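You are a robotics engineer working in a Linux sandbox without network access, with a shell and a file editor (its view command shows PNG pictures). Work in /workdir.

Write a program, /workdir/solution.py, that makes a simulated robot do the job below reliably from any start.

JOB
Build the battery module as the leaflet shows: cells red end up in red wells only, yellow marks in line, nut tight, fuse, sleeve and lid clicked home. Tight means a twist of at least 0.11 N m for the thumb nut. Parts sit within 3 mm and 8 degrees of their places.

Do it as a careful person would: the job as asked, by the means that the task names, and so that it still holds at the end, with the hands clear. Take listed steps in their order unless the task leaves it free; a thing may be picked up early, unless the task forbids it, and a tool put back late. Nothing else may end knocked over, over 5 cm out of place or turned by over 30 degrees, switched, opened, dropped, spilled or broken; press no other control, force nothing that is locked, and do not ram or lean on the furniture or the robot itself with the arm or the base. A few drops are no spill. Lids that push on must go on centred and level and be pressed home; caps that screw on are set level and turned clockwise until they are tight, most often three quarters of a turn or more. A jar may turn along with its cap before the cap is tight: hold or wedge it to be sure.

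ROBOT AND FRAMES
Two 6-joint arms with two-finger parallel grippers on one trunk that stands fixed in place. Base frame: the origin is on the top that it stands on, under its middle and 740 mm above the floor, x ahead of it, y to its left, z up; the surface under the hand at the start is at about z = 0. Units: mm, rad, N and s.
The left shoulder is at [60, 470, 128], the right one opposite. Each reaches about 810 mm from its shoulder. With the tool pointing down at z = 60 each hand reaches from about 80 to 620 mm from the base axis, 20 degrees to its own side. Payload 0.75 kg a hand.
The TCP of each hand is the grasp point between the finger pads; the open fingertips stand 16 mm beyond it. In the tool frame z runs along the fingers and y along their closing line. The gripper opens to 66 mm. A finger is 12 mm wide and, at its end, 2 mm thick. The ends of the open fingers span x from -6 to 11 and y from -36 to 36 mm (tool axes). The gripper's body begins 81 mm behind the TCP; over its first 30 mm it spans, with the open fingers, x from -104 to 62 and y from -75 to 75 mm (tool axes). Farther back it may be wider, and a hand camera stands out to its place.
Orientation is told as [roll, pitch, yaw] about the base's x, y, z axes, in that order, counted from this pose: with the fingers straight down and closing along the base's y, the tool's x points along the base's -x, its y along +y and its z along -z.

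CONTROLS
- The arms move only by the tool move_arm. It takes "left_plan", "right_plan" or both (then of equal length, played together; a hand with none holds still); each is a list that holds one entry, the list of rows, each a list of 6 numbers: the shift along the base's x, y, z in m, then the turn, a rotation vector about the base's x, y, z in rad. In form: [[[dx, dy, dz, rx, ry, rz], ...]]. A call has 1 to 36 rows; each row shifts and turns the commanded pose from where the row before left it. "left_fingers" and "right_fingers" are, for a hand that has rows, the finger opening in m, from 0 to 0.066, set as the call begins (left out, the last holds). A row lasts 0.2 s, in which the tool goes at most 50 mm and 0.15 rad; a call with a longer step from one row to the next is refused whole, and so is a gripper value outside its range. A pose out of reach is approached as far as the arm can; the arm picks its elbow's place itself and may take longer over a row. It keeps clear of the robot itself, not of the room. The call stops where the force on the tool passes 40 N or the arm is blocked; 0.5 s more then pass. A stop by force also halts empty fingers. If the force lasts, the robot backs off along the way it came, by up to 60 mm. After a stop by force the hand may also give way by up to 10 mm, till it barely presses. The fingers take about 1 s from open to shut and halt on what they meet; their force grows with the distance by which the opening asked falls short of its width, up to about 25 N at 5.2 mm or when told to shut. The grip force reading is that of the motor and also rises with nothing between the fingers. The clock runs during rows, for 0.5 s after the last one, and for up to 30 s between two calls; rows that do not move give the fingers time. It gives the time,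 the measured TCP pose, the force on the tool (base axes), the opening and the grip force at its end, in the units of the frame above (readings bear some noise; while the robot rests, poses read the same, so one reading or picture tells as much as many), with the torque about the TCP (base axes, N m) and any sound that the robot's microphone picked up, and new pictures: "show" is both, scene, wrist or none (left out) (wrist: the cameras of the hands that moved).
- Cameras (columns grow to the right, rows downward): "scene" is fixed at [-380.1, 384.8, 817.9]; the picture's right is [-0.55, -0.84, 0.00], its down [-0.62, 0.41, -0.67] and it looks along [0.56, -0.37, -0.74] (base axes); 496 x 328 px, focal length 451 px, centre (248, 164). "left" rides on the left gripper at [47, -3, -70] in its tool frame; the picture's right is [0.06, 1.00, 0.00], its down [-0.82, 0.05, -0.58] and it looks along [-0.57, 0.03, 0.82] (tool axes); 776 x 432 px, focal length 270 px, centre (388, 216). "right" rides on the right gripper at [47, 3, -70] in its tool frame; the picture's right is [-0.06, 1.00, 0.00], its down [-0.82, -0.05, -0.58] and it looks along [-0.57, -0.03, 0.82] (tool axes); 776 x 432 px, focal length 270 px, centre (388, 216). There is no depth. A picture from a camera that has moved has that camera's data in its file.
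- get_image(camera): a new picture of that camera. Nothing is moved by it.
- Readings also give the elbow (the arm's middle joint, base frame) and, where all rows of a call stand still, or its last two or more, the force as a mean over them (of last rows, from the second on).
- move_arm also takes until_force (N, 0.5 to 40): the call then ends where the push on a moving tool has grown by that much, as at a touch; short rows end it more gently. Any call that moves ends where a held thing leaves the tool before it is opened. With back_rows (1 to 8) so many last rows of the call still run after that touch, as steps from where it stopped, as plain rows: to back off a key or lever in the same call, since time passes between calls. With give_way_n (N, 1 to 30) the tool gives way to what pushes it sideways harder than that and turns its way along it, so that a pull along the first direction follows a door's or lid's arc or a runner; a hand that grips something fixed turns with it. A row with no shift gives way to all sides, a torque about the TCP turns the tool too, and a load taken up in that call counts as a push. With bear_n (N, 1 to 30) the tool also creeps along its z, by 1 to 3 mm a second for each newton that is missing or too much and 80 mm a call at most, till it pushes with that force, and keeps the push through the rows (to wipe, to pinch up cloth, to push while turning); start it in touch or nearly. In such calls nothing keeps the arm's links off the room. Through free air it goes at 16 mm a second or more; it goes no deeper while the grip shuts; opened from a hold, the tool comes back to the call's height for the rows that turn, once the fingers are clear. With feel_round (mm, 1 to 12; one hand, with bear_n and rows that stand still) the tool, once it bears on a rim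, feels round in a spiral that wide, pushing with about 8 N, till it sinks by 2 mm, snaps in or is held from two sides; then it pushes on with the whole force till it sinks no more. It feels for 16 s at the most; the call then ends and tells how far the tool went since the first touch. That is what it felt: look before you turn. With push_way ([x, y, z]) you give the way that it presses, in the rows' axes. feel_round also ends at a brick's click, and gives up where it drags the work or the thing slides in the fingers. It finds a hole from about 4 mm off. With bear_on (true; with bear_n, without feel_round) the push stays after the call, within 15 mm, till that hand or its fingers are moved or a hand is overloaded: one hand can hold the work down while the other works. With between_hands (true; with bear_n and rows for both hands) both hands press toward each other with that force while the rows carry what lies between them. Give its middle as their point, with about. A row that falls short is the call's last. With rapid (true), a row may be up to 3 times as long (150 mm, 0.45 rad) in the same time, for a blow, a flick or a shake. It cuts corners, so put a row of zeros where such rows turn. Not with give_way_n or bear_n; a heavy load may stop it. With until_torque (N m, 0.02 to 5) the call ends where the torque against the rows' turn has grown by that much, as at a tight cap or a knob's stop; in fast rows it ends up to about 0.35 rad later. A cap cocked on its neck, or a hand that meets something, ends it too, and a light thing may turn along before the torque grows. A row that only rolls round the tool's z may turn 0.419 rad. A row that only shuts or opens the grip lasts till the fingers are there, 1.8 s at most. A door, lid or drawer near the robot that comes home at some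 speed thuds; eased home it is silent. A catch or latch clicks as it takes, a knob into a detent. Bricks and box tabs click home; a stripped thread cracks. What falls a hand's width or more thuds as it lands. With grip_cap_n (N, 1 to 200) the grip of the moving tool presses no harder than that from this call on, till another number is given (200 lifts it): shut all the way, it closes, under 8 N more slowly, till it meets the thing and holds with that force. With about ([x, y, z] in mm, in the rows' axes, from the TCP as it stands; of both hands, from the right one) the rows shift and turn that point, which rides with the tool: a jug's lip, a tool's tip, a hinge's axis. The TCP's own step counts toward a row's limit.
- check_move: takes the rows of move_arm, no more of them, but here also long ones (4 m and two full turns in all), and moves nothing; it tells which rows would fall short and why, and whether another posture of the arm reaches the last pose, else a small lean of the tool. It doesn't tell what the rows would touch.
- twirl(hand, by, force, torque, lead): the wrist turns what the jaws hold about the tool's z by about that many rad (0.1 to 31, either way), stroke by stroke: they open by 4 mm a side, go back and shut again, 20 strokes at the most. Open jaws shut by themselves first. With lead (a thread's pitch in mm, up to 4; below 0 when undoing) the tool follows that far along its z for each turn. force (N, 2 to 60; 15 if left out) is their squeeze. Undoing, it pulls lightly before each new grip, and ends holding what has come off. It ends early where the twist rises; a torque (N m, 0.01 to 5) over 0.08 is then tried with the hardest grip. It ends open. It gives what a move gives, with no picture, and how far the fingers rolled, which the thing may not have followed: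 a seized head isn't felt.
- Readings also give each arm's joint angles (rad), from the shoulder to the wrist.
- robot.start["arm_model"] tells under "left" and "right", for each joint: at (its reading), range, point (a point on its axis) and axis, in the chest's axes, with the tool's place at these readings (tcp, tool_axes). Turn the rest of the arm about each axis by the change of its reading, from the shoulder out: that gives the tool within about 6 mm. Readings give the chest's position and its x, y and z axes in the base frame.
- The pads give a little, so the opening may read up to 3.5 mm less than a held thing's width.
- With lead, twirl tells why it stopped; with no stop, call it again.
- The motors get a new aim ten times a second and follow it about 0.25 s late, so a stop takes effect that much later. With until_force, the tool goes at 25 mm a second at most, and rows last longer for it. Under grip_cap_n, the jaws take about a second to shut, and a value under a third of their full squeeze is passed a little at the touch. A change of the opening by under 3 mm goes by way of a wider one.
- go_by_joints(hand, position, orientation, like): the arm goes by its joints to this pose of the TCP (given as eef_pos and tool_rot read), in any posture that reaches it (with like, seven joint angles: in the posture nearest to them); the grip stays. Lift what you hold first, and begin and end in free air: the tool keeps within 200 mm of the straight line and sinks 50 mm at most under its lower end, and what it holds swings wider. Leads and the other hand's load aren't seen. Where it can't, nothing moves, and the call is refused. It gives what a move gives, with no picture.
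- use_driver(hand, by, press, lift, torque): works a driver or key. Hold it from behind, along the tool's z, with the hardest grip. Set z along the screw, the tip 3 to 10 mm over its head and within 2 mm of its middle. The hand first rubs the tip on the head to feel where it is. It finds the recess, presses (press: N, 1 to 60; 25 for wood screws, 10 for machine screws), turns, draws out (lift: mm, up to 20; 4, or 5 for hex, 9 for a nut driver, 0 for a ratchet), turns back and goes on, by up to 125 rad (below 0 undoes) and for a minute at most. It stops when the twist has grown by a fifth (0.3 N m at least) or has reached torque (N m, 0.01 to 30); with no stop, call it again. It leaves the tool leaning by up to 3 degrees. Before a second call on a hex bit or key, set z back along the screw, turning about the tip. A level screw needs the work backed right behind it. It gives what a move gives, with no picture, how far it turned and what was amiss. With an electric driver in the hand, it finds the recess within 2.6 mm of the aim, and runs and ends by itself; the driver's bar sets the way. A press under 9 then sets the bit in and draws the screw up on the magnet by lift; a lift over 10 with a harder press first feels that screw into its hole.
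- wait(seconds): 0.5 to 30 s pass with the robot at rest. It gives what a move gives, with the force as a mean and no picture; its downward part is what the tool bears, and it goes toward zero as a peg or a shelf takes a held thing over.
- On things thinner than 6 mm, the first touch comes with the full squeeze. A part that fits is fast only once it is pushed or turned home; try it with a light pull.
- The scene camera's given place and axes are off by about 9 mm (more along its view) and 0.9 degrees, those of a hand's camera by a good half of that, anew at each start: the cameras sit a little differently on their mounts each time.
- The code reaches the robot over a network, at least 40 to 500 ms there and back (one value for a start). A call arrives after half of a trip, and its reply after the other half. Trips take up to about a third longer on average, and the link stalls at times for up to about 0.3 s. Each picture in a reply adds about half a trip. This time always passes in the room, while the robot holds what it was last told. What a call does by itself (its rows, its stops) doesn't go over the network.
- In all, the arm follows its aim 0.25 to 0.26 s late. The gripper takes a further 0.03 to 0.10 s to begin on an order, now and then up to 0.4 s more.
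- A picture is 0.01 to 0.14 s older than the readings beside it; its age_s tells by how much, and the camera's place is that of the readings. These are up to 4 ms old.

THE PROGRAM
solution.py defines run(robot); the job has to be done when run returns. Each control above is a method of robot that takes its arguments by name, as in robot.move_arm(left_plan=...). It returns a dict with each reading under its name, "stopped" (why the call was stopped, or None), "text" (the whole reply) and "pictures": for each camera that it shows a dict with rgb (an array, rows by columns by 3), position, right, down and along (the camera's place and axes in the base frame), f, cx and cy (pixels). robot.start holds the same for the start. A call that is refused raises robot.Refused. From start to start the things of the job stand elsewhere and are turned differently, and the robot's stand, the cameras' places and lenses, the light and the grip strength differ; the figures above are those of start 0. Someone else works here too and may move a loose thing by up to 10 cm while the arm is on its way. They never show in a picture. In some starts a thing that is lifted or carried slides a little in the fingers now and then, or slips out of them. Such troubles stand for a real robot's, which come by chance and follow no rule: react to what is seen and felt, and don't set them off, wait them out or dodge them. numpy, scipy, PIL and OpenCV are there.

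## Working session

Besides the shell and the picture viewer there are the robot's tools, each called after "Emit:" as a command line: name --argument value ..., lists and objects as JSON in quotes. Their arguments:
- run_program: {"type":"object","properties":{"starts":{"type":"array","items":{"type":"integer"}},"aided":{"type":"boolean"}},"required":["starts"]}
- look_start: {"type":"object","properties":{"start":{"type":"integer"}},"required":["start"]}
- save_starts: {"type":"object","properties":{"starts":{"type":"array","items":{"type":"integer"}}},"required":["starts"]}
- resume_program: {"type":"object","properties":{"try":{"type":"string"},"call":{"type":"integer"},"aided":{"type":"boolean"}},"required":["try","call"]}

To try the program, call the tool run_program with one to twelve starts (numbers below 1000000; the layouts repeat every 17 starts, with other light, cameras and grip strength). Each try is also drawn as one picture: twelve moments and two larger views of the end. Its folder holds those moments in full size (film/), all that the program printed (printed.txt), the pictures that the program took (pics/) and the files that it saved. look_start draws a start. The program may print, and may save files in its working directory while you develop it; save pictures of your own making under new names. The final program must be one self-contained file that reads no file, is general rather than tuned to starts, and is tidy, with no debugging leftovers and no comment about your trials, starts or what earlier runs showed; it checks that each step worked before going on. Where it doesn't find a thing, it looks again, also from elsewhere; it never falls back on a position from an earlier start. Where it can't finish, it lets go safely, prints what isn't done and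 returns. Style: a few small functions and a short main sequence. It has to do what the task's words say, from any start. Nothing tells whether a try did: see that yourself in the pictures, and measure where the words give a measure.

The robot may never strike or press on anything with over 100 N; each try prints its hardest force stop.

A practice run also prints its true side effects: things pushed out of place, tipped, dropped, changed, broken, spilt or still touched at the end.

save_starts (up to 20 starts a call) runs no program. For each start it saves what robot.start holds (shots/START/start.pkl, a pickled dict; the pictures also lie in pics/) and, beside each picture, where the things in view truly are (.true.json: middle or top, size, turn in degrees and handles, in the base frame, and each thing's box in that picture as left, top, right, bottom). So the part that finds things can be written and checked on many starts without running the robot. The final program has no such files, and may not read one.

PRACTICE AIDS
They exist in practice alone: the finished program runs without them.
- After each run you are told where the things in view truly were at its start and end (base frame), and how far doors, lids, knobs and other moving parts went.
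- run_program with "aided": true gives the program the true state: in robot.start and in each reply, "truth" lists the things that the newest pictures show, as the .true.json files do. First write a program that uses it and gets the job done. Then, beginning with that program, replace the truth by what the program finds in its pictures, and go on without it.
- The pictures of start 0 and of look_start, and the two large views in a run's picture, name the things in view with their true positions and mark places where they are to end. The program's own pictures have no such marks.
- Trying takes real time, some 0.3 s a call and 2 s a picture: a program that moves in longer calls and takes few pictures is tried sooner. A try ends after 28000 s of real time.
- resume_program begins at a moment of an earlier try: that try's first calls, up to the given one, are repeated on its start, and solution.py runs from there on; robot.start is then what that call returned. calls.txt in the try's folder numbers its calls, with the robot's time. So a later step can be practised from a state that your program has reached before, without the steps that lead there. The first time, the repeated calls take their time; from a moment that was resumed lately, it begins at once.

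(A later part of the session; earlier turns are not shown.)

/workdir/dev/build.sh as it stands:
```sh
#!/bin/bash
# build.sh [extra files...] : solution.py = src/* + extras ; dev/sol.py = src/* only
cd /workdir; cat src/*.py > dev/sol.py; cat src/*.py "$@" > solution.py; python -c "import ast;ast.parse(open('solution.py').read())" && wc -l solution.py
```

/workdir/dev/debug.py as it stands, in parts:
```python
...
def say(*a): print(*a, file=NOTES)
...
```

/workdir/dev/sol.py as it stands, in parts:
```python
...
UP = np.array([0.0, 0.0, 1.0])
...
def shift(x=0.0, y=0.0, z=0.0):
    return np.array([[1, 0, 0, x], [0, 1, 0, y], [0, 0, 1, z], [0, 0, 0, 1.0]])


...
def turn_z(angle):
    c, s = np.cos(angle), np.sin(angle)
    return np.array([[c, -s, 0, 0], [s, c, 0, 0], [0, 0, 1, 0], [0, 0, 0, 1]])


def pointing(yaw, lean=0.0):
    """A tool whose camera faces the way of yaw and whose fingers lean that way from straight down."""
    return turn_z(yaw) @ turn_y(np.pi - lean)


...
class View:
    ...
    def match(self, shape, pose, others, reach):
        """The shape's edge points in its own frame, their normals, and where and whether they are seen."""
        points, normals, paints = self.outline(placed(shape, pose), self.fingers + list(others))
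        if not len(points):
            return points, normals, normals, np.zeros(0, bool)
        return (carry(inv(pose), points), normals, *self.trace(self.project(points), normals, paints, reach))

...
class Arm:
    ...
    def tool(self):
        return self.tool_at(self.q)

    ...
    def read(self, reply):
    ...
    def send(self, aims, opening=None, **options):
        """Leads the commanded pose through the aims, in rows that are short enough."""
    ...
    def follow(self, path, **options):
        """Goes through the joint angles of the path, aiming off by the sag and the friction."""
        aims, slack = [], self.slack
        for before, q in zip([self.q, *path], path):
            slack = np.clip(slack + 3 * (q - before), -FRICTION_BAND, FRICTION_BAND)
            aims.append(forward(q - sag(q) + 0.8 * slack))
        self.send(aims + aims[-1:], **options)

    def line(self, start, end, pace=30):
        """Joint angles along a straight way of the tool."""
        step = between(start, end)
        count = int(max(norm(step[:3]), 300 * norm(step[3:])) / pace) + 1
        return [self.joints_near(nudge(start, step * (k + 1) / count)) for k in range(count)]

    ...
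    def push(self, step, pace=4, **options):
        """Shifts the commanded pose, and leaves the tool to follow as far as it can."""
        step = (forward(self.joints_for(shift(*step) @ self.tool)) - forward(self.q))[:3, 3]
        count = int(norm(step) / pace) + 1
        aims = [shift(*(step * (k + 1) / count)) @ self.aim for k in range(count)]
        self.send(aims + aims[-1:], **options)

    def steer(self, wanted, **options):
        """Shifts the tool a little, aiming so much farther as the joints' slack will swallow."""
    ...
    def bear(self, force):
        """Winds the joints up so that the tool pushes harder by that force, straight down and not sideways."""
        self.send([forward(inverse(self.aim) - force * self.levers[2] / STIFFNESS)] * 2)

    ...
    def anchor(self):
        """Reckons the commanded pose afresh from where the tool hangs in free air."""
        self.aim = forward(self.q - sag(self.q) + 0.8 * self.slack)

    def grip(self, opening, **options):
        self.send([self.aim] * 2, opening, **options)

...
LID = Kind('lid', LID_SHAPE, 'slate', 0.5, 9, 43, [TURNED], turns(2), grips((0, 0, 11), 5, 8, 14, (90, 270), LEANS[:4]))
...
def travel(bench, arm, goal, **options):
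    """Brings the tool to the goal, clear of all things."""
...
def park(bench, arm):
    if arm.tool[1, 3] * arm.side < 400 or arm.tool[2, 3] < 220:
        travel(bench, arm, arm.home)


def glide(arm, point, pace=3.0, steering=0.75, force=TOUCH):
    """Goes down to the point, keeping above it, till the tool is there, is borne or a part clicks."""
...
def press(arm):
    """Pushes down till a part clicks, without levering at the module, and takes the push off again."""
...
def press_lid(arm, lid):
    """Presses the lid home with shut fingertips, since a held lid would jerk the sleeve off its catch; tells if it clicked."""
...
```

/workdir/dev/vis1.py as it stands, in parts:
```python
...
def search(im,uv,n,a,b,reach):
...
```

```bash
cd /workdir && for r in 029 030 031; do echo "=== $r"; grep -v ' fit ' runs/${r}_start55/notes.txt | awk '/heard/{print; next} !/^  [0-9]/{print}' | cut -c1-220; done; grep -v ' fit ' runs/031_start55/notes.txt | sed -n '28,110p' | cut -c1-110
```

```text
=== 029
=== 030
=== 031
== step 14 lid 1
PLAN 1 1.0 0s right lid build [ 504. -249.   25.    1.  -15.   34.] [292.   1. 175.  -0. -15.  91.]
  32 r bear       [291.5  -2.2 173.5   0.4 -14.   90.9] F [-1.1 -3.5  9.6] w 7.0  {'heard': 'snap, pop'}
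   level -0.5 offset [0 0] miss [ 0.1 -1.9] True
latched [([284.0, -1.0, 92.0], 0, [25.0, 160.0]), ([285.0, -1.0, 161.0], 0, [153.0, 168.0]), ([281.0, 0.0, 30.0], 0, [8.0, 53.0])] None
popped [([285.0, -1.0, 93.0], 0, [25.0, 160.0]), ([285.0, -1.0, 161.0], 0, [153.0, 168.0]), ([281.0, 0.0, 31.0], 0, [8.0, 53.0])] None
raised [([285.0, -1.0, 94.0], 0, [26.0, 162.0]), ([284.0, -1.0, 162.0], 0, [154.0, 170.0]), ([281.0, 0.0, 31.0], 0, [8.0, 53.0])] None
pressed [([284.0, -1.0, 93.0], 0, [25.0, 160.0]), ([284.0, -1.0, 161.0], 0, [153.0, 169.0]), ([280.0, 0.0, 31.0], 0, [8.0, 53.0])] None
popped [([284.0, 1.0, 93.0], 1, [25.0, 161.0]), ([284.0, 2.0, 161.0], 1, [153.0, 170.0]), ([281.0, 0.0, 30.0], 0, [8.0, 53.0])] None
raised [([283.0, -2.0, 102.0], 1, [34.0, 171.0]), ([282.0, -1.0, 170.0], 1, [162.0, 179.0]), ([280.0, 0.0, 31.0], 0, [8.0, 53.0])] None
pressed [([284.0, -1.0, 93.0], 0, [25.0, 161.0]), ([284.0, -2.0, 161.0], 0, [153.0, 169.0]), ([280.0, 0.0, 31.0], 0, [8.0, 53.0])] None
truth [([284.0, -1.0, 161.0], -89.0, 0, [153.0, 168.0])]
peak MB 179 cpu 6
  33 r bear       [291.6  -1.9 173.5   0.3 -14.1  90.8] F [ 7.1 10.8  5.7] w 7.0  
   level -0.5 offset [0 0] miss [ 0.1 -1.9] True
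latched [([284.0, -1.0, 92.0], 0, [25.0, 160.0]), ([285.0, -1.0, 161.0], 0, [153.0, 168.0]), ([281.0, 0.0, 30.
  35 r let_go     [291.6  -1.9 173.5   0.3 -14.1  90.8] F [ 6.1 10.1  5.9] w 7.0  
  36 r let_go     [291.6  -1.8 173.5   0.3 -14.1  90.8] F [4.3 5.8 2.3] w 7.0  
  37 r let_go     [291.6  -1.8 173.5   0.3 -14.1  90.8] F [1.3 3.2 1.8] w 7.0  
  38 r let_go     [291.6  -1.8 173.5   0.3 -14.1  90.8] F [3. 6. 3.] w 7.0  
  39 r let_go     [291.6  -1.8 173.5   0.3 -14.1  90.9] F [1.5 4.5 2.1] w 7.0  
  40 r let_go     [291.6  -1.8 173.5   0.3 -14.1  90.9] F [1.7 4.2 2.4] w 7.0  
  41 r let_go     [291.6  -1.8 173.5   0.3 -14.1  91. ] F [ 0.5  2.6 -0.1] w 7.0  
  42 r let_go     [291.6  -1.9 173.5   0.3 -14.2  91.1] F [1.7 5.7 2.3] w 7.0  
  43 r let_go     [291.9  -2.  173.6   0.4 -14.2  91.2] F [0.2 3.7 1.6] w 7.0  
  44 r let_go     [292.   -2.1 173.6   0.3 -14.2  91.3] F [-3.  -2.6 -1.7] w 7.0  
  45 r let_go     [292.3  -2.4 173.7   0.3 -14.2  91.3] F [-1.8  0.5  0.4] w 7.0  
  46 r let_go     [292.6  -2.5 173.7   0.4 -14.3  91.3] F [-5.4 -4.8 -2.7] w 7.0  
  47 r let_go     [292.8  -2.6 173.8   0.4 -14.3  91.4] F [-2.9 -0.8 -1.8] w 7.0  
  48 r let_go     [293.1  -2.7 173.8   0.5 -14.3  91.5] F [-1.9  1.9  0. ] w 7.0  
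  49 r let_go     [292.5  -2.3 173.5   0.3 -14.1  90.8] F [3.2 3.9 1.9] w 7.0  
popped [([285.0, -1.0, 93.0], 0, [25.0, 160.0]), ([285.0, -1.0, 161.0], 0, [153.0, 168.0]), ([281.0, 0.0, 31.0
  51 r let_go     [291.7  -2.6 174.8   0.4 -14.   90.8] F [-3.7 -7.7 -5.7] w 7.0  
raised [([285.0, -1.0, 94.0], 0, [26.0, 162.0]), ([284.0, -1.0, 162.0], 0, [154.0, 170.0]), ([281.0, 0.0, 31.0
  53 r bear       [291.5  -2.7 175.    0.4 -13.9  90.8] F [-4.4 -8.2 -4.8] w 7.0  
  54 r bear       [290.8  -3.  175.1   0.5 -13.7  90.8] F [ -5.9 -10.6  -5.1] w 7.0  
  55 r bear       [290.8  -3.1 175.    0.5 -13.7  90.9] F [-0.1  0.4  2.4] w 7.0  
  56 r bear       [290.8  -3.2 174.4   0.5 -13.6  90.9] F [-0.9 -4.3  1.4] w 7.0  
  57 r bear       [290.7  -3.3 174.    0.6 -13.6  90.8] F [-0.7 -3.   5.1] w 7.0  
  58 r bear       [291.   -3.3 173.9   0.5 -13.6  90.8] F [ 3.8  4.3 10.1] w 7.0  
  59 r bear       [291.   -2.7 173.7   0.6 -13.3  90.9] F [-2.  -4.4  6.1] w 7.0  
  60 r bear       [291.   -2.8 173.7   0.6 -13.3  90.9] F [ 3.   3.7 12.8] w 7.0  
  61 r bear       [291.1  -2.8 173.6   0.6 -13.4  90.9] F [ 5.3  9.1 17.6] w 7.0  
  62 r bear       [291.   -2.8 173.7   0.6 -13.3  90.8] F [-1.7 -0.9 11.8] w 7.0  
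  63 r bear       [291.   -2.9 173.6   0.6 -13.3  90.8] F [ 2.7  3.6 16.7] w 7.0  
  64 r bear       [290.9  -2.9 173.6   0.6 -13.3  90.8] F [ 4.4  7.2 20.9] w 7.0  
  65 r bear       [291.1  -2.2 173.7   0.6 -13.5  90.8] F [ 2.2  4.1 -1.1] w 7.0  
pressed [([284.0, -1.0, 93.0], 0, [25.0, 160.0]), ([284.0, -1.0, 161.0], 0, [153.0, 169.0]), ([280.0, 0.0, 31.
  67 r let_go     [291.1  -2.  173.8   0.6 -13.6  90.9] F [-1.9 -3.1 -3.6] w 7.0  
  68 r let_go     [291.4  -1.8 174.9   0.5 -13.6  90.9] F [ -4.3 -10.4  -5.2] w 7.0  
  69 r let_go     [291.4  -1.8 175.1   0.5 -13.6  90.9] F [ -4.9 -10.3  -6.2] w 7.0  
  70 r let_go     [291.6  -1.4 176.1   0.6 -13.6  90.9] F [ -5.9 -14.2  -5.9] w 7.0  
  71 r let_go     [291.7  -1.1 176.2   0.6 -13.6  90.9] F [ -6.8 -14.1  -6. ] w 7.0  
  72 r let_go     [292.   -0.3 176.1   0.6 -13.5  91. ] F [ -6.5 -16.4  -6.5] w 7.0  
  73 r let_go     [292.5   0.6 175.7   0.6 -13.5  91. ] F [ -7.2 -15.4  -6.2] w 7.0  
  74 r let_go     [292.9   1.6 175.7   0.6 -13.4  91. ] F [ -6.8 -15.9  -6. ] w 7.0  
  75 r let_go     [293.7   2.6 175.3   0.6 -13.6  91. ] F [ -8.3 -15.9  -5.6] w 7.0  
  76 r let_go     [293.9   3.6 175.8   0.6 -13.4  91. ] F [ -7.8 -16.8  -6.8] w 7.0  
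  77 r let_go     [294.    3.8 175.9   0.6 -13.4  91. ] F [ -7.7 -16.1  -6.3] w 7.0  
  78 r let_go     [294.5   4.4 176.    0.6 -13.4  91.1] F [ -7.8 -17.   -6. ] w 7.0  
  79 r let_go     [295.    5.6 176.1   0.6 -13.5  91.1] F [ -7.4 -17.7  -6.1] w 7.0  
  80 r let_go     [295.4   6.6 176.4   0.6 -13.4  91.2] F [ -8.2 -17.3  -5.7] w 7.0  
  81 r let_go     [291.7   0.9 174.2   0.1 -14.7  91. ] F [ 7.  13.1  5.2] w 7.0  
popped [([284.0, 1.0, 93.0], 1, [25.0, 161.0]), ([284.0, 2.0, 161.0], 1, [153.0, 170.0]), ([281.0, 0.0, 30.0],
  83 r let_go     [289.7  -1.9 183.2   0.7 -13.8  91.2] F [ -6.4 -10.7  -6.4] w 7.0  
raised [([283.0, -2.0, 102.0], 1, [34.0, 171.0]), ([282.0, -1.0, 170.0], 1, [162.0, 179.0]), ([280.0, 0.0, 31.
  85 r glide      [290.3  -0.8 182.9   0.4 -14.1  91.2] F [2.8 7.5 1.9] w 7.0  
  86 r glide      [290.5  -1.2 180.8   0.4 -14.1  91.3] F [2.2 6.8 2.4] w 7.0  
  87 r glide      [290.7  -1.  177.4   0.4 -14.1  91.3] F [3.5 7.8 2.7] w 7.0  
  88 r glide      [290.8  -1.1 175.7   0.5 -14.1  91.4] F [2.8 8.4 1.8] w 7.0  
  89 r bear       [290.8  -1.  174.9   0.5 -14.1  91.4] F [2.4 5.7 2.3] w 7.0  
  90 r bear       [291.   -1.2 174.6   0.5 -14.2  91.3] F [4.3 8.6 6.7] w 7.0  
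  91 r bear       [291.   -1.3 174.6   0.5 -14.1  91.4] F [1.3 2.6 3.3] w 7.0  
  92 r bear       [291.3  -2.3 173.4   0.4 -13.9  91.4] F [2.1 5.8 7.8] w 7.0  
  93 r bear       [291.4  -2.4 173.4   0.5 -13.9  91.3] F [1.4 4.4 7.6] w 7.0  
  94 r bear       [291.4  -2.6 173.5   0.5 -14.   91.3] F [-3.9 -3.1  4.6] w 7.0  
  95 r bear       [291.3  -2.7 173.5   0.5 -14.   91.3] F [0.6 3.  9.6] w 7.0  
  96 r bear       [291.4  -3.  173.6   0.5 -13.8  91.3] F [-2.5 -1.4  8.7] w 7.0  
  97 r bear       [291.4  -3.1 173.6   0.5 -14.   91.3] F [ 4.6 11.6 18.3] w 7.0  
  98 r bear       [291.4  -3.2 173.6   0.5 -14.   91.3] F [ 4.5 11.3 19.2] w 7.0  
  99 r bear       [291.4  -3.3 173.6   0.5 -14.   91.3] F [ 1.2  4.6 17.2] w 7.0  
  100 r bear       [291.3  -3.4 173.7   0.7 -13.8  91.3] F [-0.4  1.2 17.1] w 7.0  
  101 r bear       [291.1  -3.1 173.7   0.7 -14.   91.3] F [-3.5 -2.7 -3.5] w 7.0  
pressed [([284.0, -1.0, 93.0], 0, [25.0, 161.0]), ([284.0, -2.0, 161.0], 0, [153.0, 169.0]), ([280.0, 0.0, 31.
  103 r grip       [291.1  -3.4 173.8   0.8 -13.9  91.3] F [-0.4 -0.9 -2.5] w 15.0  
  104 r let_go     [291.4  -4.1 199.1   0.6 -13.7  91.7] F [-5.6 -8.3 -6.2] w 15.0  
  105 r let_go     [291.7  -4.5 227.9   0.4 -14.   92. ] F [ -8.8 -14.3  -6.9] w 66.0  
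truth [([284.0, -1.0, 161.0], -89.0, 0, [153.0, 168.0])]
  107 r travel     [ 300.2 -450.2  248.8    0.3  -16.8   -0.1] F [5.2 1.7 4.9] w 66.0  
peak MB 179 cpu 6grep: runs/029_start55/notes.txt: No such file or directory
grep: runs/030_start55/notes.txt: No such file or directory
```

```bash
cd /workdir && cat > tmp/exp.py <<'E'
def do_step(bench, step):
    if step.kind is not LID: return
    arm = bench.arms[1]; park(bench, bench.arms[0]); sleeve = bench.built[-1]
    def tr(text):
        r = arm.robot.get_image(camera='scene'); say(text, [(t['centre'], t['tilt'], t['foot_top_z']) for t in r['truth'] if t['name'] in ('module sleeve', 'module foot')], r.get('heard'))
        return r
    say(tr('first')['truth'])
    pose = sleeve.pose @ turn_z(np.radians(80)) @ shift(0, 41.5, 131) @ pointing(0, 0.26)
    travel(bench, arm, shift(z=25) @ pose, opening=19); arm.anchor(); arm.follow(arm.line(arm.tool, shift(z=20) @ pose)); glide(arm, pose[:3, 3], 8); arm.grip(0)
    p0 = arm.tool[:3, 3].copy(); aim0 = arm.aim.copy(); tr('held')
    try:
        for k in range(20):
            arm.bear(2)
            if arm.reply.get('heard'): say(arm.reply['text']); break
    except Trouble: pass
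    tr('pressed'); arm.send([aim0] * 2)
    arm.steer(6 * UP); tr('raised')
    glide(arm, p0 + 2 * UP, 4, 0.5); press(arm); tr('pressed')
    arm.grip(12); arm.push(40 * UP)
E
dev/build.sh dev/debug.py tmp/resume.py tmp/exp.py
```

```text
1758 solution.py
```

Emit:
resume_program --try "028_start55" --call 713 --aided true

```text
start 55: the program ran to its end; ended at 1182 s after 51 calls; force stops 0; side effects: none; picture: runs/034_start55/film.png
truly, at the start (base frame, mm): battery cell middle [114.0, 324.0, 35.0], turned 66.0 degrees; battery cell middle [345.0, 283.0, 43.0], turned -110.0 degrees; battery cell middle [411.0, 312.0, 43.0], turned -110.0 degrees; battery cell middle [328.0, 236.0, 43.0], turned -110.0 degrees; battery cell middle [377.0, 218.0, 43.0], turned -110.0 degrees; battery cell middle [178.0, 83.0, 35.0], turned 96.0 degrees; battery cell middle [394.0, 265.0, 43.0], turned -110.0 degrees; link plate middle [248.0, -146.0, 25.0], turned -2.0 degrees; contact pillar middle [368.0, -396.0, 8.0], turned 122.0 degrees; control board middle [486.0, -256.0, 23.0], turned -48.0 degrees; thumb nut middle [163.0, 12.0, 10.0], turned -96.0 degrees; module sleeve middle [407.0, -108.0, 68.0], turned -7.0 degrees; module lid middle [494.0, -255.0, 8.0], turned -146.0 degrees; module foot middle [281.0, 0.0, 31.0], turned -90.0 degrees; cell board middle [361.0, 250.0, 11.0], turned -110.0 degrees; parts board middle [260.0, -295.0, 8.0], turned -90.0 degrees
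truly, at the end (base frame, mm): link plate middle [283.0, -2.0, 110.0], turned -90.0 degrees; control board middle [283.0, -2.0, 122.0], turned -92.0 degrees; thumb nut middle [283.0, -2.0, 133.0], turned -133.0 degrees; pink fuse middle [282.0, -29.0, 135.0], turned -94.0 degrees; module sleeve middle [284.0, -1.0, 94.0], turned -92.0 degrees; module lid middle [497.0, -252.0, 8.0], turned -146.0 degrees; parts board middle [260.0, -295.0, 8.0], turned -90.0 degrees; cell board middle [358.0, 252.0, 11.0], turned -109.0 degrees; ring binder middle [660.0, -600.0, 159.0], turned -88.0 degrees; pencil middle [693.0, -444.0, 89.0], turned -29.0 degrees; pen middle [696.0, -475.0, 75.0], turned 29.0 degrees
```

```bash
cd /workdir && sed -n 2p runs/034_start55/notes.txt | python3 -c "
import sys,ast
for t in ast.literal_eval(sys.stdin.read()):
    if t['name'] in ('module sleeve','pink fuse','module lid'): print(t)"; grep -v ' fit ' runs/034_start55/notes.txt | sed -n '8,60p' | cut -c1-130
```

```text
  8 r glide      [252.3  10.4 156.    0.1 -14.7  80.4] F [2.4 1.7 4. ] w 18.8  
  9 r grip       [251.9  10.5 155.8   0.1 -14.7  80.3] F [-0.6 -2.   3.7] w 2.8  
held [([285.0, 0.0, 93.0], 0, [25.0, 160.0]), ([281.0, 0.0, 30.0], 0, [8.0, 53.0])] None
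  11 r bear       [251.8  10.5 155.7   0.1 -14.8  80.3] F [ 4.3  7.1 10. ] w 2.8  
  12 r bear       [251.8  10.6 155.6   0.1 -14.8  80.1] F [ 3.1  7.1 12.1] w 2.8  
  13 r bear       [251.6  10.7 155.8   0.1 -14.8  80. ] F [ 2.4  3.5 11.7] w 2.8  
  14 r bear       [251.6  10.5 155.9   0.1 -14.8  80. ] F [ 0.   0.1 11.1] w 2.8  
  15 r bear       [251.5  10.4 155.9   0.1 -14.7  80.1] F [-0.3 -0.3 10.7] w 2.8  
  16 r bear       [251.4  10.2 155.9   0.1 -14.7  80.1] F [ 0.  -1.3 12.4] w 2.8  
  17 r bear       [251.2   9.8 155.6   0.1 -14.5  80. ] F [-1.4 -3.5 13.9] w 2.8  
  18 r bear       [251.3   9.8 155.6   0.1 -14.5  80. ] F [ 3.   6.8 20.1] w 2.8  
  19 r bear       [251.3   9.8 155.6   0.1 -14.5  80.1] F [ 1.6  4.5 19.7] w 2.8  
  20 r bear       [251.1   9.6 155.6   0.1 -14.5  80. ] F [ 0.9  0.4 20.2] w 2.8  
  21 r bear       [250.8   9.5 155.6   0.1 -14.4  80.3] F [ 0.3  0.6 21.7] w 2.8  
  22 r bear       [250.9   9.4 155.5   0.1 -14.4  80.3] F [ 2.6  5.5 26.3] w 2.8  
  23 r bear       [250.8   9.1 155.3   0.1 -14.3  80.3] F [ 3.4  5.5 28.3] w 2.8  
  24 r bear       [250.7   8.7 154.9   0.1 -14.3  80.3] F [ 1.5  1.7 26.8] w 2.8  
  25 r bear       [248.9   6.7 150.5   0.4 -13.1  80.4] F [ 2.   5.7 28.7] w 2.8  
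  26 r bear       [248.8   6.8 150.4   0.3 -13.2  80.6] F [ 0.3  1.2 28.6] w 2.8  
  27 r bear       [248.6   6.8 150.1   0.4 -13.1  80.6] F [ 1.4  4.3 30.6] w 2.8  
  28 r bear       [248.4   6.6 149.8   0.4 -13.1  80.6] F [ 3.3  7.6 33.4] w 2.8  
  29 r bear       [247.7   6.  149.1   0.4 -12.7  80.7] F [ 1.7  1.9 31.6] w 3.0  
  30 r bear       [247.4   5.8 148.5   0.4 -12.7  80.7] F [ 3.1  8.9 35.7] w 3.0  
pressed [([282.0, -2.0, 94.0], 2, [24.0, 163.0]), ([280.0, -1.0, 32.0], 2, [7.0, 56.0])] None
  32 r do_step    [248.1   5.7 138.4   0.3 -12.   80.8] F [-1.1 -3.4 -7.1] w 2.5  
  33 r do_step    [248.5   5.9 138.7   0.3 -12.1  80.8] F [ -2.   -6.6 -13.3] w 2.5  
raised [([283.0, -3.0, 94.0], 2, [25.0, 164.0]), ([280.0, -1.0, 32.0], 2, [7.0, 57.0])] None
  35 r bear       [248.7   5.8 139.1   0.3 -12.   80.8] F [ 1.4  1.3 -7.6] w 2.5  
  36 r bear       [249.2   6.6 142.    0.4 -12.2  80.3] F [ 2.8  6.6 -1.2] w 2.5  {'heard': 'pop'}
  37 r bear       [249.2   6.5 142.1   0.4 -12.2  80.3] F [ 1.9  5.4 -0.9] w 2.5  
  38 r bear       [249.1   6.2 142.1   0.5 -12.   80.3] F [-1.2 -2.2 -3.3] w 2.5  
  39 r bear       [249.    6.  142.2   0.5 -11.9  80.3] F [-0.7 -2.2 -1.7] w 2.5  
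  40 r bear       [249.    5.8 142.1   0.5 -11.9  80.3] F [2.  4.3 1.8] w 2.5  
  41 r bear       [248.8   5.4 141.2   0.5 -11.8  80.3] F [-0.8 -2.1  1.1] w 2.5  
  42 r bear       [248.9   5.3 139.7   0.5 -11.6  80.3] F [2.1 4.4 4.9] w 2.5  
  43 r bear       [248.6   5.2 139.2   0.6 -11.5  80.3] F [0.8 4.8 6. ] w 2.5  
  44 r bear       [248.3   5.  139.    0.7 -11.5  80.4] F [-1.2 -3.1  5.9] w 2.5  
  45 r bear       [247.9   5.  138.9   0.6 -11.4  80.5] F [0.7 0.7 7.1] w 2.5  
  46 r bear       [247.7   5.  138.8   0.6 -11.4  80.6] F [ 1.5  3.2 11.2] w 2.5  
  47 r bear       [248.6   6.  140.5   0.5 -11.6  80.2] F [ 0.   0.9 -6. ] w 2.5  
pressed [([283.0, -3.0, 96.0], 3, [26.0, 166.0]), ([280.0, 0.0, 31.0], 0, [8.0, 53.0])] None
  49 r grip       [248.8   7.9 145.8   0.4 -12.8  80. ] F [ 1.1 -0.1 -4.1] w 12.5  
  50 r do_step    [249.    9.4 184.8   0.6 -12.8  80.5] F [-0.5 -1.5 -5.6] w 12.5  
  51 r travel     [ 301.  -450.1  245.7    0.1  -16.8    0.2] F [5.  2.4 4.8] w 12.5  
peak MB 169 cpu 3Traceback (most recent call last):
  File "<string>", line 3, in <module>
    for t in ast.literal_eval(sys.stdin.read()):
             ~~~~~~~~~~~~~~~~^^^^^^^^^^^^^^^^^^
    node_or_string = parse(node_or_string.lstrip(" \t"), mode='eval')
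    return compile(source, filename, mode, flags,
                   _feature_version=feature_version, optimize=optimize)
  File "<unknown>", line 1
    first [([285.0, 0.0, 93.0], 0, [25.0, 160.0])] None
                                                   ^^^^
SyntaxError: invalid syntax
```

```bash
cd /workdir && cat > dev/pops.py <<'E'
import glob,re,sys
for d in sorted(glob.glob('/workdir/runs/0*_start*')):
    if not any(d.split('/')[-1].startswith(a) for a in sys.argv[1:]): continue
    try: L=open(d+'/notes.txt').read().split('\n')
    except Exception: continue
    st=None; out={'13':[], '14':[]}; prev=None; tr={}
    for l in L:
        if l.startswith('== step'): st=l.split()[2]
        m=re.match(r'  (\d+) ([lr]) (\w+) +\[(.*?)\] F \[(.*?)\]',l)
        if m:
            p=[float(x) for x in m[4].split()]; F=[float(x) for x in m[5].split()]
            if 'heard' in l and st in out:
                out[st].append(f"{m[2]}:{m[3][:4]}:{re.search(r'heard.: .(.*?).}',l)[1].replace(', ','+')} dz{p[2]-prev[0][2]:.1f} F{prev[1][2]:.0f}>{F[2]:.0f}")
            prev=(p,F)
        if l.startswith('truth') and st in out:
            t=eval(l[6:]); tr[st]=f"y{t[0][1]:.0f} t{t[0][2]} {t[0][3][0]:.0f}-{t[0][3][1]:.0f}" if t else '-'
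    if out['14']: print(d.split('/')[-1].replace('_start','_'), 'POP' if 'pop' in str(out) else '   ', ';'.join(out['13']), tr.get('13'), '|', ';'.join(out['14']), tr.get('14'))
E
python3 dev/pops.py 02
```

```text
Traceback (most recent call last):
  File "/workdir/dev/pops.py", line 16, in <module>
    t=eval(l[6:]); tr[st]=f"y{t[0][1]:.0f} t{t[0][2]} {t[0][3][0]:.0f}-{t[0][3][1]:.0f}" if t else '-'
                             ^^^^^^^^^^^^^
TypeError: unsupported format string passed to list.__format__
```

```bash
cd /workdir && python3 dev/pops.py 023 024 025 026 027 028
```

```text
024_0     r:glid:snap dz0.2 F9>12 y-78 t0 25-160 | r:glid:snap dz-1.0 F9>12 y91 t0 153-168
024_26     r:glid:snap dz-2.2 F2>8 y-93 t0 25-160 | r:glid:snap dz-0.8 F12>15 y-91 t0 153-168
024_31     r:glid:snap dz-2.4 F2>5 y-104 t0 25-160 | r:glid:snap dz-1.0 F9>11 y90 t0 153-168
024_33     r:glid:snap dz-0.5 F6>10 y-91 t0 25-160 | r:glid:snap dz-0.9 F13>14 y-90 t0 153-168
025_18     r:glid:snap dz-1.1 F6>10 y-90 t0 25-160 | r:glid:snap dz-1.0 F4>9 y90 t0 153-168
025_19 POP r:glid:snap dz-3.5 F3>6 y-90 t0 25-160 | r:glid:snap+pop dz-0.7 F13>15 y-89 t0 153-168
025_20     r:glid:snap dz-3.3 F2>4 y-90 t0 25-160 | r:glid:snap dz-0.5 F13>16 y-91 t0 153-168
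025_22     r:glid:snap dz-3.6 F2>8 y-89 t0 25-160 | r:glid:snap dz-0.7 F12>16 y90 t0 153-168
025_24 POP r:glid:snap dz-2.4 F2>10 y-89 t0 25-160 | r:glid:snap+pop dz-1.2 F13>16 y90 t0 153-168
025_28 POP r:glid:snap dz-3.1 F1>10 y-90 t0 25-160 | r:glid:snap dz-0.7 F15>17;r:ease:pop dz0.0 F8>7 y-91 t0 153-168
026_27 POP r:glid:snap dz-3.5 F2>9 y-89 t0 25-160 | r:glid:snap dz-1.0 F9>11;r:grip:pop dz0.1 F3>6 y-90 t0 154-169
026_30     r:glid:snap dz-2.0 F2>6 y-91 t0 25-160 | r:glid:snap dz-0.7 F12>15 y90 t0 153-168
026_42     l:glid:snap dz-2.4 F4>9 y-91 t0 25-160 | r:glid:snap dz-0.6 F10>15 y90 t0 153-168
026_50     l:glid:snap dz-2.7 F4>7 y-90 t0 25-160 | r:glid:snap dz-0.8 F12>14 y-92 t0 153-168
027_23     r:glid:snap dz-4.2 F2>7 y-91 t0 25-160 | r:glid:snap dz-0.7 F11>12 y89 t0 153-168
027_29     r:glid:snap dz-1.9 F2>8 y-90 t0 25-160 | r:glid:snap dz-0.7 F13>15 y-91 t0 153-168
027_31     r:glid:snap dz-3.4 F2>7 y-89 t0 25-160 | r:glid:snap dz-0.9 F10>14 y89 t0 153-168
027_32 POP l:glid:snap dz-0.7 F4>8 y-90 t0 25-160 | r:glid:snap+pop dz-0.8 F20>22 y-90 t0 154-169
027_34     r:glid:snap dz-1.5 F3>9 y-90 t0 25-160 | r:glid:snap dz-1.0 F9>14 y90 t0 153-168
027_35 POP r:glid:snap dz-0.4 F4>7 y-89 t0 25-160 | r:glid:snap+pop dz-0.6 F14>17 y79 t0 153-168
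027_36 POP l:glid:snap dz-0.9 F5>10 y-91 t0 25-160 | r:glid:snap dz-1.0 F16>17;r:grip:pop dz-1.2 F4>6 y-91 t0 153-168
027_37     r:glid:snap dz-2.3 F2>4 y-91 t0 25-160 | r:glid:snap dz-0.6 F10>9 y-90 t0 153-168
027_38 POP r:glid:snap dz-1.8 F2>5 y-90 t0 25-160 | r:glid:snap+pop dz-0.9 F11>14 y-90 t0 153-168
027_39     r:glid:snap dz-2.4 F1>6 y-87 t0 25-160 | r:glid:snap dz-0.8 F14>17 y91 t0 153-168
027_41 POP r:glid:snap dz-2.0 F3>10 y-91 t0 25-160 | r:glid:snap+pop dz-0.8 F14>17 y-91 t0 153-168
027_45     r:glid:snap dz-0.4 F11>14 y-89 t0 25-160 | r:glid:snap dz-0.7 F14>14 y-91 t0 153-168
028_52     r:glid:snap dz-2.6 F2>6 y-89 t0 25-160 | r:glid:snap dz-0.8 F8>11 y-91 t0 153-168
028_53     l:glid:snap dz-0.6 F6>12 y-91 t0 25-160 | r:glid:snap dz-0.9 F12>12 y-90 t0 153-168
028_54     r:glid:snap dz-2.9 F2>5 y-92 t0 25-160 | r:glid:snap dz-0.7 F11>12 y-91 t0 153-168
028_55 POP r:glid:snap dz-0.8 F4>5 y-89 t0 25-160 | r:glid:snap dz-0.8 F12>13;r:grip:pop dz-1.6 F1>2 y-89 t0 154-169
028_57 POP r:glid:snap dz-2.6 F3>6 y-91 t0 25-160 | r:glid:pop dz-1.8 F6>6;r:glid:snap dz-0.9 F6>10 y-90 t0 154-169
028_58     r:glid:snap dz-0.7 F5>14 y-90 t0 25-160 | r:glid:snap dz-1.5 F9>11 y-90 t0 153-168
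028_59 POP l:glid:snap dz-2.1 F4>6 y-91 t0 25-160 | r:glid:snap+pop dz-0.9 F12>13 y88 t0 154-169
028_60     r:glid:snap dz-2.3 F2>9 y-90 t0 25-160 | r:glid:snap dz-0.9 F13>16 y-90 t0 153-168
028_61 POP r:glid:snap dz-0.5 F6>10 y-90 t0 25-160 | r:glid:snap+pop dz-1.2 F14>15 y-90 t0 153-168
028_62     r:glid:snap dz-3.7 F2>4 y-88 t0 25-160 | r:glid:snap dz-1.7 F10>12 y-89 t0 153-168
028_63     r:glid:snap dz-1.5 F3>8 y-90 t0 25-160 | r:glid:snap dz-0.7 F14>17 y-91 t0 153-168
```

```bash
cd /workdir && sed -n 3p runs/034_start55/notes.txt | python3 -c "
import sys,ast
for t in ast.literal_eval(sys.stdin.read()):
    if t['name'] in ('module sleeve',): print(t)"; cat > tmp/exp.py <<'E'
def do_step(bench, step):
    if step.kind is not LID: return
    arm = bench.arms[1]; park(bench, bench.arms[0]); sleeve = bench.built[-1]
    def tr(text):
        r = arm.robot.get_image(camera='scene'); say(text, [(t['centre'], t['tilt'], t['foot_top_z']) for t in r['truth'] if t['name'] in ('module sleeve', 'module foot')], r.get('heard'))
        return r
    pose = sleeve.pose @ turn_z(np.radians(80)) @ shift(0, 41.5, 131) @ pointing(0, 0.26)
    travel(bench, arm, shift(z=25) @ pose, opening=19); arm.anchor(); arm.follow(arm.line(arm.tool, shift(z=20) @ pose)); glide(arm, pose[:3, 3], 8); arm.grip(0)
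    p0 = arm.tool[:3, 3].copy(); aim0 = arm.aim.copy(); tr('held')
    for up in (10, 14, 18, 24, 30):
        arm.send([shift(z=up) @ aim0, aim0, aim0]); say('jerk', up)
        if 'pop' in str(arm.reply.get('heard')): say(arm.reply['text'][-300:]); break
    tr('jerked')
    for up in (0, 4, 12):
        if up: arm.steer(up * UP); tr('raised')
        c = arm.clicks; glide(arm, p0 + 2 * UP, 4, 0.5); press(arm); tr('pressed')
        if arm.clicks > c: break
    arm.grip(12); arm.push(40 * UP)
PRESS = 16
E
dev/build.sh dev/debug.py tmp/resume.py tmp/exp.py
```

```text
{'name': 'module sleeve', 'centre': [285.0, 0.0, 93.0], 'size': [86.0, 86.0, 135.0], 'yaw': -89.0, 'tilt': 0, 'foot_top_z': [25.0, 160.0]}
1758 solution.py
```

Emit:
resume_program --try "028_start55" --call 713 --aided true

```text
start 55: the program ran to its end; ended at 1182 s after 52 calls; force stops 0; side effects: none; picture: runs/035_start55/film.png
truly, at the start (base frame, mm): battery cell middle [114.0, 324.0, 35.0], turned 66.0 degrees; battery cell middle [345.0, 283.0, 43.0], turned -110.0 degrees; battery cell middle [411.0, 312.0, 43.0], turned -110.0 degrees; battery cell middle [328.0, 236.0, 43.0], turned -110.0 degrees; battery cell middle [377.0, 218.0, 43.0], turned -110.0 degrees; battery cell middle [178.0, 83.0, 35.0], turned 96.0 degrees; battery cell middle [394.0, 265.0, 43.0], turned -110.0 degrees; link plate middle [248.0, -146.0, 25.0], turned -2.0 degrees; contact pillar middle [368.0, -396.0, 8.0], turned 122.0 degrees; control board middle [486.0, -256.0, 23.0], turned -48.0 degrees; thumb nut middle [163.0, 12.0, 10.0], turned -96.0 degrees; module sleeve middle [407.0, -108.0, 68.0], turned -7.0 degrees; module lid middle [494.0, -255.0, 8.0], turned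 -146.0 degrees; module foot middle [281.0, 0.0, 31.0], turned -90.0 degrees; cell board middle [361.0, 250.0, 11.0], turned -110.0 degrees; parts board middle [260.0, -295.0, 8.0], turned -90.0 degrees
truly, at the end (base frame, mm): link plate middle [284.0, 0.0, 110.0], turned -90.0 degrees; control board middle [284.0, 1.0, 122.0], turned -92.0 degrees; thumb nut middle [284.0, 0.0, 133.0], turned -133.0 degrees; pink fuse middle [283.0, -26.0, 135.0], turned -95.0 degrees; module sleeve middle [284.0, 0.0, 93.0], turned -89.0 degrees; module lid middle [497.0, -252.0, 8.0], turned -146.0 degrees; parts board middle [260.0, -295.0, 8.0], turned -90.0 degrees; cell board middle [358.0, 252.0, 11.0], turned -109.0 degrees; ring binder middle [660.0, -600.0, 159.0], turned -88.0 degrees; pencil middle [693.0, -444.0, 89.0], turned -29.0 degrees; pen middle [696.0, -475.0, 75.0], turned 29.0 degrees
```

```bash
cd /workdir && grep -v ' fit ' runs/035_start55/notes.txt | sed -n '9,70p' | cut -c1-130
```

```text
  10 r do_step    [251.4   9.5 153.4   0.  -13.9  80.6] F [2.2 2.5 3.6] w 2.5  
jerk 10
  11 r do_step    [251.1  10.  153.4   0.  -14.   80.7] F [2.3 4.8 6.5] w 2.5  
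jerk 14
  12 r do_step    [250.4  10.  153.2   0.  -13.8  80.7] F [1.6 3.5 5.2] w 2.5  
jerk 18
  13 r do_step    [250.5  10.2 153.4   0.1 -13.6  80.7] F [2.1 5.  6.3] w 2.5  
jerk 24
  14 r do_step    [250.3  10.3 153.4   0.1 -13.6  80.8] F [3.  7.6 7.7] w 2.5  
jerk 30
jerked [([284.0, 0.0, 93.0], 0, [25.0, 160.0]), ([280.0, 0.0, 31.0], 0, [8.0, 53.0])] None
  16 r bear       [250.2   9.9 153.4   0.  -14.   80.6] F [-0.3 -3.   2.6] w 2.5  
  17 r bear       [250.2   9.8 153.4   0.  -14.   80.6] F [-0.6 -2.1  5.8] w 2.5  
  18 r bear       [250.1   9.8 153.4   0.  -14.   80.6] F [-1.4 -1.6  7.9] w 2.5  
  19 r bear       [250.1   9.8 153.4   0.  -14.   80.6] F [ 1.2  2.6 12.4] w 2.5  
  20 r bear       [250.1   9.7 153.4   0.  -14.   80.6] F [ 0.9  0.5 12.9] w 2.5  
  21 r bear       [250.1   9.6 153.4   0.  -14.   80.6] F [ 2.1  6.8 17.3] w 2.5  
  22 r bear       [250.1   9.6 153.4   0.  -14.   80.5] F [-0.2  2.7 14.9] w 2.5  
  23 r bear       [250.    9.5 153.3   0.1 -13.9  80.5] F [-1.6 -4.7 14.5] w 2.5  
  24 r bear       [250.1   9.8 153.3   0.  -14.   80.6] F [1.8 3.7 5.9] w 2.5  
pressed [([284.0, 0.0, 93.0], 0, [25.0, 160.0]), ([280.0, 0.0, 30.0], 0, [8.0, 53.0])] None
  26 r do_step    [250.1   9.8 153.3   0.  -14.   80.6] F [1.4 1.4 0.3] w 2.5  
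raised [([284.0, 0.0, 93.0], 0, [25.0, 160.0]), ([280.0, 0.0, 31.0], 0, [8.0, 53.0])] None
  28 r bear       [250.1   9.6 153.4   0.  -14.   80.6] F [ 0.8 -2.4 -0.3] w 2.5  
  29 r bear       [250.    9.5 153.4   0.1 -13.8  80.6] F [-3.6 -8.1 -1.6] w 2.5  
  30 r bear       [250.2   9.5 153.2   0.1 -13.8  80.6] F [ 0.1 -0.1  4.4] w 2.5  
  31 r bear       [250.1   9.5 153.2   0.1 -13.8  80.6] F [-0.8 -2.6  4.8] w 2.5  
  32 r bear       [250.1   9.4 153.2   0.1 -13.8  80.6] F [0.3 2.5 8.5] w 2.5  
  33 r bear       [250.    9.4 153.2   0.1 -13.8  80.5] F [-0.9 -3.6  8.7] w 2.5  
  34 r bear       [250.    9.3 153.2   0.1 -13.6  80.6] F [ 3.   6.8 14.6] w 2.5  
  35 r bear       [249.9   9.2 153.2   0.1 -13.6  80.6] F [ 3.4  7.1 18.1] w 2.5  
  36 r bear       [250.    9.4 153.2   0.1 -13.6  80.6] F [-0.4 -0.4  0.6] w 2.5  
pressed [([284.0, -1.0, 93.0], 0, [25.0, 160.0]), ([280.0, 0.0, 31.0], 0, [8.0, 53.0])] None
  38 r do_step    [251.    4.5 155.8   0.4 -12.3  80.3] F [ -6.2 -14.6 -11.4] w 2.5  
raised [([284.0, -4.0, 94.0], 2, [25.0, 164.0]), ([280.0, -1.0, 32.0], 2, [8.0, 57.0])] None
  40 r bear       [251.3   4.4 155.8   0.4 -12.3  80.3] F [ 0.  -3.5 -4.3] w 2.5  
  41 r bear       [251.3   4.4 155.7   0.3 -12.3  80.3] F [ 1.2 -1.3 -2.3] w 2.5  
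  42 r bear       [251.2   4.5 155.8   0.4 -12.3  80.3] F [-2.5 -8.6 -4.9] w 2.5  
  43 r bear       [250.6   4.7 155.4   0.3 -12.2  80.5] F [-3.8 -9.3 -3. ] w 2.5  
  44 r bear       [250.5   4.7 155.3   0.3 -12.2  80.5] F [-0.3 -1.3  2.5] w 2.5  
  45 r bear       [249.8   4.8 154.9   0.5 -12.1  80.4] F [-0.3 -3.7  2.8] w 2.5  
  46 r bear       [249.2   5.3 154.5   0.5 -11.9  80.6] F [-2.5 -6.   2.9] w 2.5  
  47 r bear       [249.    5.8 154.5   0.5 -11.9  80.6] F [1.9 6.4 9.1] w 2.5  
  48 r bear       [250.    6.3 154.7   0.3 -12.1  80.7] F [ 0.1  0.  -4.6] w 2.5  
pressed [([284.0, -2.0, 94.0], 2, [25.0, 162.0]), ([280.0, -1.0, 32.0], 1, [8.0, 55.0])] None
  50 r grip       [249.6   7.3 155.9   0.4 -12.3  80.6] F [-1.8 -2.4 -5.2] w 11.5  
  51 r do_step    [250.1   9.5 199.2   0.4 -12.7  81. ] F [-2.5 -6.6 -5.1] w 11.5  
  52 r travel     [ 301.5 -451.2  245.1    0.2  -16.3    0.2] F [4.5 1.2 5. ] w 11.5  
peak MB 169 cpu 3
```

```bash
cd /workdir && cat > tmp/exp.py <<'E'
_do3 = do_step
def do_step(bench, step):
    _do3(bench, step)
    if step.kind is not LID: return
    arm = bench.arms[1]; lid = bench.built[-1]
    def tr(text):
        r = arm.robot.get_image(camera='scene'); say(text, [(t['centre'], t['yaw'], t['tilt'], t['foot_top_z']) for t in r['truth'] if t['name'] in ('module sleeve', 'module foot')], r.get('heard'))
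        return r
    tr('after'); arm.robot.wait(seconds=5)
    ok = press_lid(arm, lid); tr(f'again {ok}')
    if ok: return
    pose = lid.pose @ inv(arm.held)
    arm.grip(22); glide(arm, pose[:3, 3], 6); arm.grip(0)
    p0 = arm.tool[:3, 3].copy()
    for up in (35, 60, 95):
        for k in range(1, up // 5 + 1): arm.steer((p0 + 5 * k * UP - arm.tool[:3, 3]) * [0.7, 0.7, 1])
        tr('raised'); arm.robot.wait(seconds=2)
        c = arm.clicks; glide(arm, p0 + 1 * UP, 4, 0.5); press(arm); tr('pressed')
        if arm.clicks > c: break
    arm.grip(16); arm.push(40 * UP)
E
dev/build.sh dev/debug.py tmp/resume.py tmp/exp.py
```

```text
1759 solution.py
```

Emit:
resume_program --try "028_start55" --call 713 --aided true

```text
start 55: the program ran to its end; ended at 1380 s after 222 calls; force stops 0; side effects: none; picture: runs/036_start55/film.png
truly, at the start (base frame, mm): battery cell middle [114.0, 324.0, 35.0], turned 66.0 degrees; battery cell middle [345.0, 283.0, 43.0], turned -110.0 degrees; battery cell middle [411.0, 312.0, 43.0], turned -110.0 degrees; battery cell middle [328.0, 236.0, 43.0], turned -110.0 degrees; battery cell middle [377.0, 218.0, 43.0], turned -110.0 degrees; battery cell middle [178.0, 83.0, 35.0], turned 96.0 degrees; battery cell middle [394.0, 265.0, 43.0], turned -110.0 degrees; link plate middle [248.0, -146.0, 25.0], turned -2.0 degrees; contact pillar middle [368.0, -396.0, 8.0], turned 122.0 degrees; control board middle [486.0, -256.0, 23.0], turned -48.0 degrees; thumb nut middle [163.0, 12.0, 10.0], turned -96.0 degrees; module sleeve middle [407.0, -108.0, 68.0], turned -7.0 degrees; module lid middle [494.0, -255.0, 8.0], turned -146.0 degrees; module foot middle [281.0, 0.0, 31.0], turned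 -90.0 degrees; cell board middle [361.0, 250.0, 11.0], turned -110.0 degrees; parts board middle [260.0, -295.0, 8.0], turned -90.0 degrees
truly, at the end (base frame, mm): link plate middle [284.0, -1.0, 110.0], turned -90.0 degrees; control board middle [283.0, -1.0, 122.0], turned -92.0 degrees; thumb nut middle [284.0, -1.0, 133.0], turned -133.0 degrees; pink fuse middle [283.0, -28.0, 135.0], turned -94.0 degrees; module sleeve middle [283.0, 0.0, 94.0], turned -88.0 degrees; module lid middle [283.0, 0.0, 162.0], turned -89.0 degrees; parts board middle [260.0, -295.0, 8.0], turned -90.0 degrees; cell board middle [358.0, 252.0, 11.0], turned -109.0 degrees; ring binder middle [660.0, -600.0, 159.0], turned -88.0 degrees; pencil middle [693.0, -444.0, 89.0], turned -29.0 degrees; pen middle [696.0, -475.0, 75.0], turned 29.0 degrees
```

```bash
cd /workdir && cat > dev/ev.sh <<'E'
#!/bin/bash
grep -v ' fit ' /workdir/runs/$1_start*/notes.txt | awk '/heard/{print prev; print; next} !/^  [0-9]/{print} {prev=$0}' | cut -c1-${2:-150}
E
chmod +x dev/ev.sh; dev/ev.sh 036
```

```text
== step 14 lid 1
PLAN 1 1.0 0s right lid build [ 504. -249.   25.    1.  -15.   34.] [292.   1. 175.  -0. -15.  91.]
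   level 1.7 offset [0 0] miss [ 0.4 -0.7] True
  44 r bear       [291.3   0.1 185.1   0.6 -13.6  90.9] F [ 4.8 12.3 16.9] w 0.0  
  45 r bear       [291.   -0.9 184.4   0.7 -13.3  91. ] F [ 1.5  3.2 14.7] w 0.0  {'heard': 'snap, pop'}
truth [([285.0, 0.0, 162.0], -90.0, 0, [154.0, 169.0])]
after [([284.0, -1.0, 94.0], -88.0, 0, [26.0, 161.0]), ([281.0, 0.0, 31.0], -90.0, 0, [8.0, 53.0])] None
again False [([284.0, -1.0, 93.0], -89.0, 0, [25.0, 160.0]), ([280.0, 0.0, 31.0], -90.0, 0, [8.0, 53.0])] None
raised [([284.0, 0.0, 128.0], -87.0, 0, [60.0, 196.0]), ([280.0, 0.0, 31.0], -90.0, 0, [8.0, 53.0])] None
pressed [([283.0, -2.0, 94.0], -87.0, 1, [25.0, 162.0]), ([280.0, 0.0, 30.0], -90.0, 0, [8.0, 53.0])] None
raised [([284.0, 1.0, 152.0], -87.0, 1, [84.0, 221.0]), ([280.0, 0.0, 31.0], -90.0, 0, [8.0, 53.0])] None
pressed [([283.0, -2.0, 93.0], -87.0, 1, [25.0, 162.0]), ([280.0, 0.0, 30.0], -90.0, 0, [8.0, 53.0])] None
raised [([284.0, 1.0, 188.0], -87.0, 1, [119.0, 256.0]), ([280.0, 0.0, 31.0], -90.0, 0, [8.0, 53.0])] None
pressed [([283.0, -2.0, 93.0], -88.0, 1, [25.0, 162.0]), ([280.0, 0.0, 30.0], -90.0, 0, [8.0, 53.0])] None
peak MB 178 cpu 5
```

```bash
cd /workdir && cat > tmp/exp.py <<'E'
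_do3 = do_step
def do_step(bench, step):
    _do3(bench, step)
    if step.kind is not LID: return
    arm = bench.arms[1]; lid = bench.built[-1]
    def tr(text):
        r = arm.robot.get_image(camera='scene'); say(text, [(t['centre'], t['yaw'], t['tilt'], t['foot_top_z']) for t in r['truth'] if t['name'] in ('module sleeve', 'module foot', 'module lid')], r.get('heard'))
        return r
    tr('after')
    pose = lid.pose @ inv(arm.held)
    arm.grip(22); glide(arm, pose[:3, 3], 6); arm.grip(0)
    p0 = arm.tool[:3, 3].copy()
    for k in range(8):
        arm.steer((p0 + 6 * UP - arm.tool[:3, 3]) * [0.7, 0.7, 0.5])
        if arm.tool[2, 3] > p0[2] + 3: break
    tr('raised')
    glide(arm, p0 + 0.5 * UP, 2, 0.5)
    arm.grip(16); arm.push(40 * UP); tr('end')
E
python3 dev/mkresume.py 028_start55:14 028_start58:14 028_start55:13 && dev/build.sh dev/debug.py tmp/resume.py tmp/exp.py
```

```text
028_start55 call 713 1120.8
028_start58 call 724 1142.7
028_start55 call 611 966.2
1757 solution.py
```

Emit:
resume_program --try "028_start58" --call 724 --aided true

```text
start 58: the program ran to its end; ended at 1239 s after 79 calls; force stops 0; side effects: none; picture: runs/037_start58/film.png
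truly, at the start (base frame, mm): battery cell middle [194.0, 124.0, 35.0], turned 136.0 degrees; battery cell middle [336.0, 191.0, 43.0], turned -106.0 degrees; battery cell middle [400.0, 224.0, 43.0], turned -106.0 degrees; battery cell middle [322.0, 143.0, 43.0], turned -106.0 degrees; battery cell middle [372.0, 128.0, 43.0], turned -106.0 degrees; battery cell middle [228.0, 14.0, 35.0], turned -131.0 degrees; battery cell middle [386.0, 176.0, 43.0], turned -106.0 degrees; link plate middle [47.0, -123.0, 25.0], turned 21.0 degrees; contact pillar middle [392.0, -238.0, 8.0], turned -38.0 degrees; control board middle [308.0, -549.0, 8.0], turned 168.0 degrees; thumb nut middle [176.0, -114.0, 10.0], turned -39.0 degrees; pink fuse middle [218.0, -465.0, 20.0], turned -174.0 degrees; module sleeve middle [305.0, -240.0, 68.0], turned 77.0 degrees; module lid middle [455.0, -425.0, 8.0], turned -150.0 degrees; cell board middle [354.0, 159.0, 11.0], turned -106.0 degrees; module foot middle [281.0, -100.0, 31.0], turned -90.0 degrees
truly, at the end (base frame, mm): module sleeve middle [284.0, -100.0, 93.0], turned -90.0 degrees; module lid middle [284.0, -101.0, 162.0], turned -90.0 degrees; parts board middle [246.0, -430.0, 8.0], turned -82.0 degrees; cell board middle [351.0, 162.0, 11.0], turned -106.0 degrees; module foot middle [280.0, -100.0, 31.0], turned -90.0 degrees; pencil middle [693.0, -544.0, 89.0], turned -29.0 degrees; ring binder middle [660.0, -700.0, 159.0], turned -88.0 degrees
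```

```bash
cd /workdir && dev/ev.sh 037 200
```

```text
== step 14 lid 1
PLAN 1 0.4 0s right lid build [ 457. -425.   22.    0.    0.   30.] [ 285. -100.  175.    0.   -0.   90.]
   level 1.8 offset [0 0] miss [ 0.4 -1.1] True
  46 r bear       [283.4 -99.4 183.5  -0.5  -0.1  90.3] F [ 1.4  3.5 15.3] w 0.0  
  47 r bear       [283.8 -99.6 182.6  -0.7  -0.   90.5] F [ 1.5  1.9 16.8] w 0.0  {'heard': 'snap'}
truth [([284.0, -100.0, 162.0], -90.0, 0, [154.0, 169.0])]
after [([284.0, -100.0, 93.0], -90.0, 0, [25.0, 160.0]), ([284.0, -100.0, 161.0], -90.0, 0, [153.0, 168.0]), ([280.0, -100.0, 31.0], -90.0, 0, [8.0, 53.0])] None
  63 r do_step    [ 283.8 -102.2  176.    -0.1    0.3   90.7] F [ -6.   -8.9 -12.8] w 6.8  
  64 r do_step    [ 283.9 -102.3  177.6    0.     0.4   90.7] F [ -7.7 -10.9 -12.7] w 6.8  {'heard': 'pop'}
raised [([284.0, -100.0, 93.0], -90.0, 0, [25.0, 160.0]), ([283.0, -100.0, 167.0], -90.0, 1, [158.0, 175.0]), ([280.0, -100.0, 31.0], -90.0, 0, [8.0, 53.0])] None
end [([284.0, -100.0, 93.0], -90.0, 0, [25.0, 160.0]), ([284.0, -101.0, 162.0], -90.0, 0, [154.0, 169.0]), ([280.0, -100.0, 31.0], -90.0, 0, [8.0, 53.0])] None
peak MB 172 cpu 5
```

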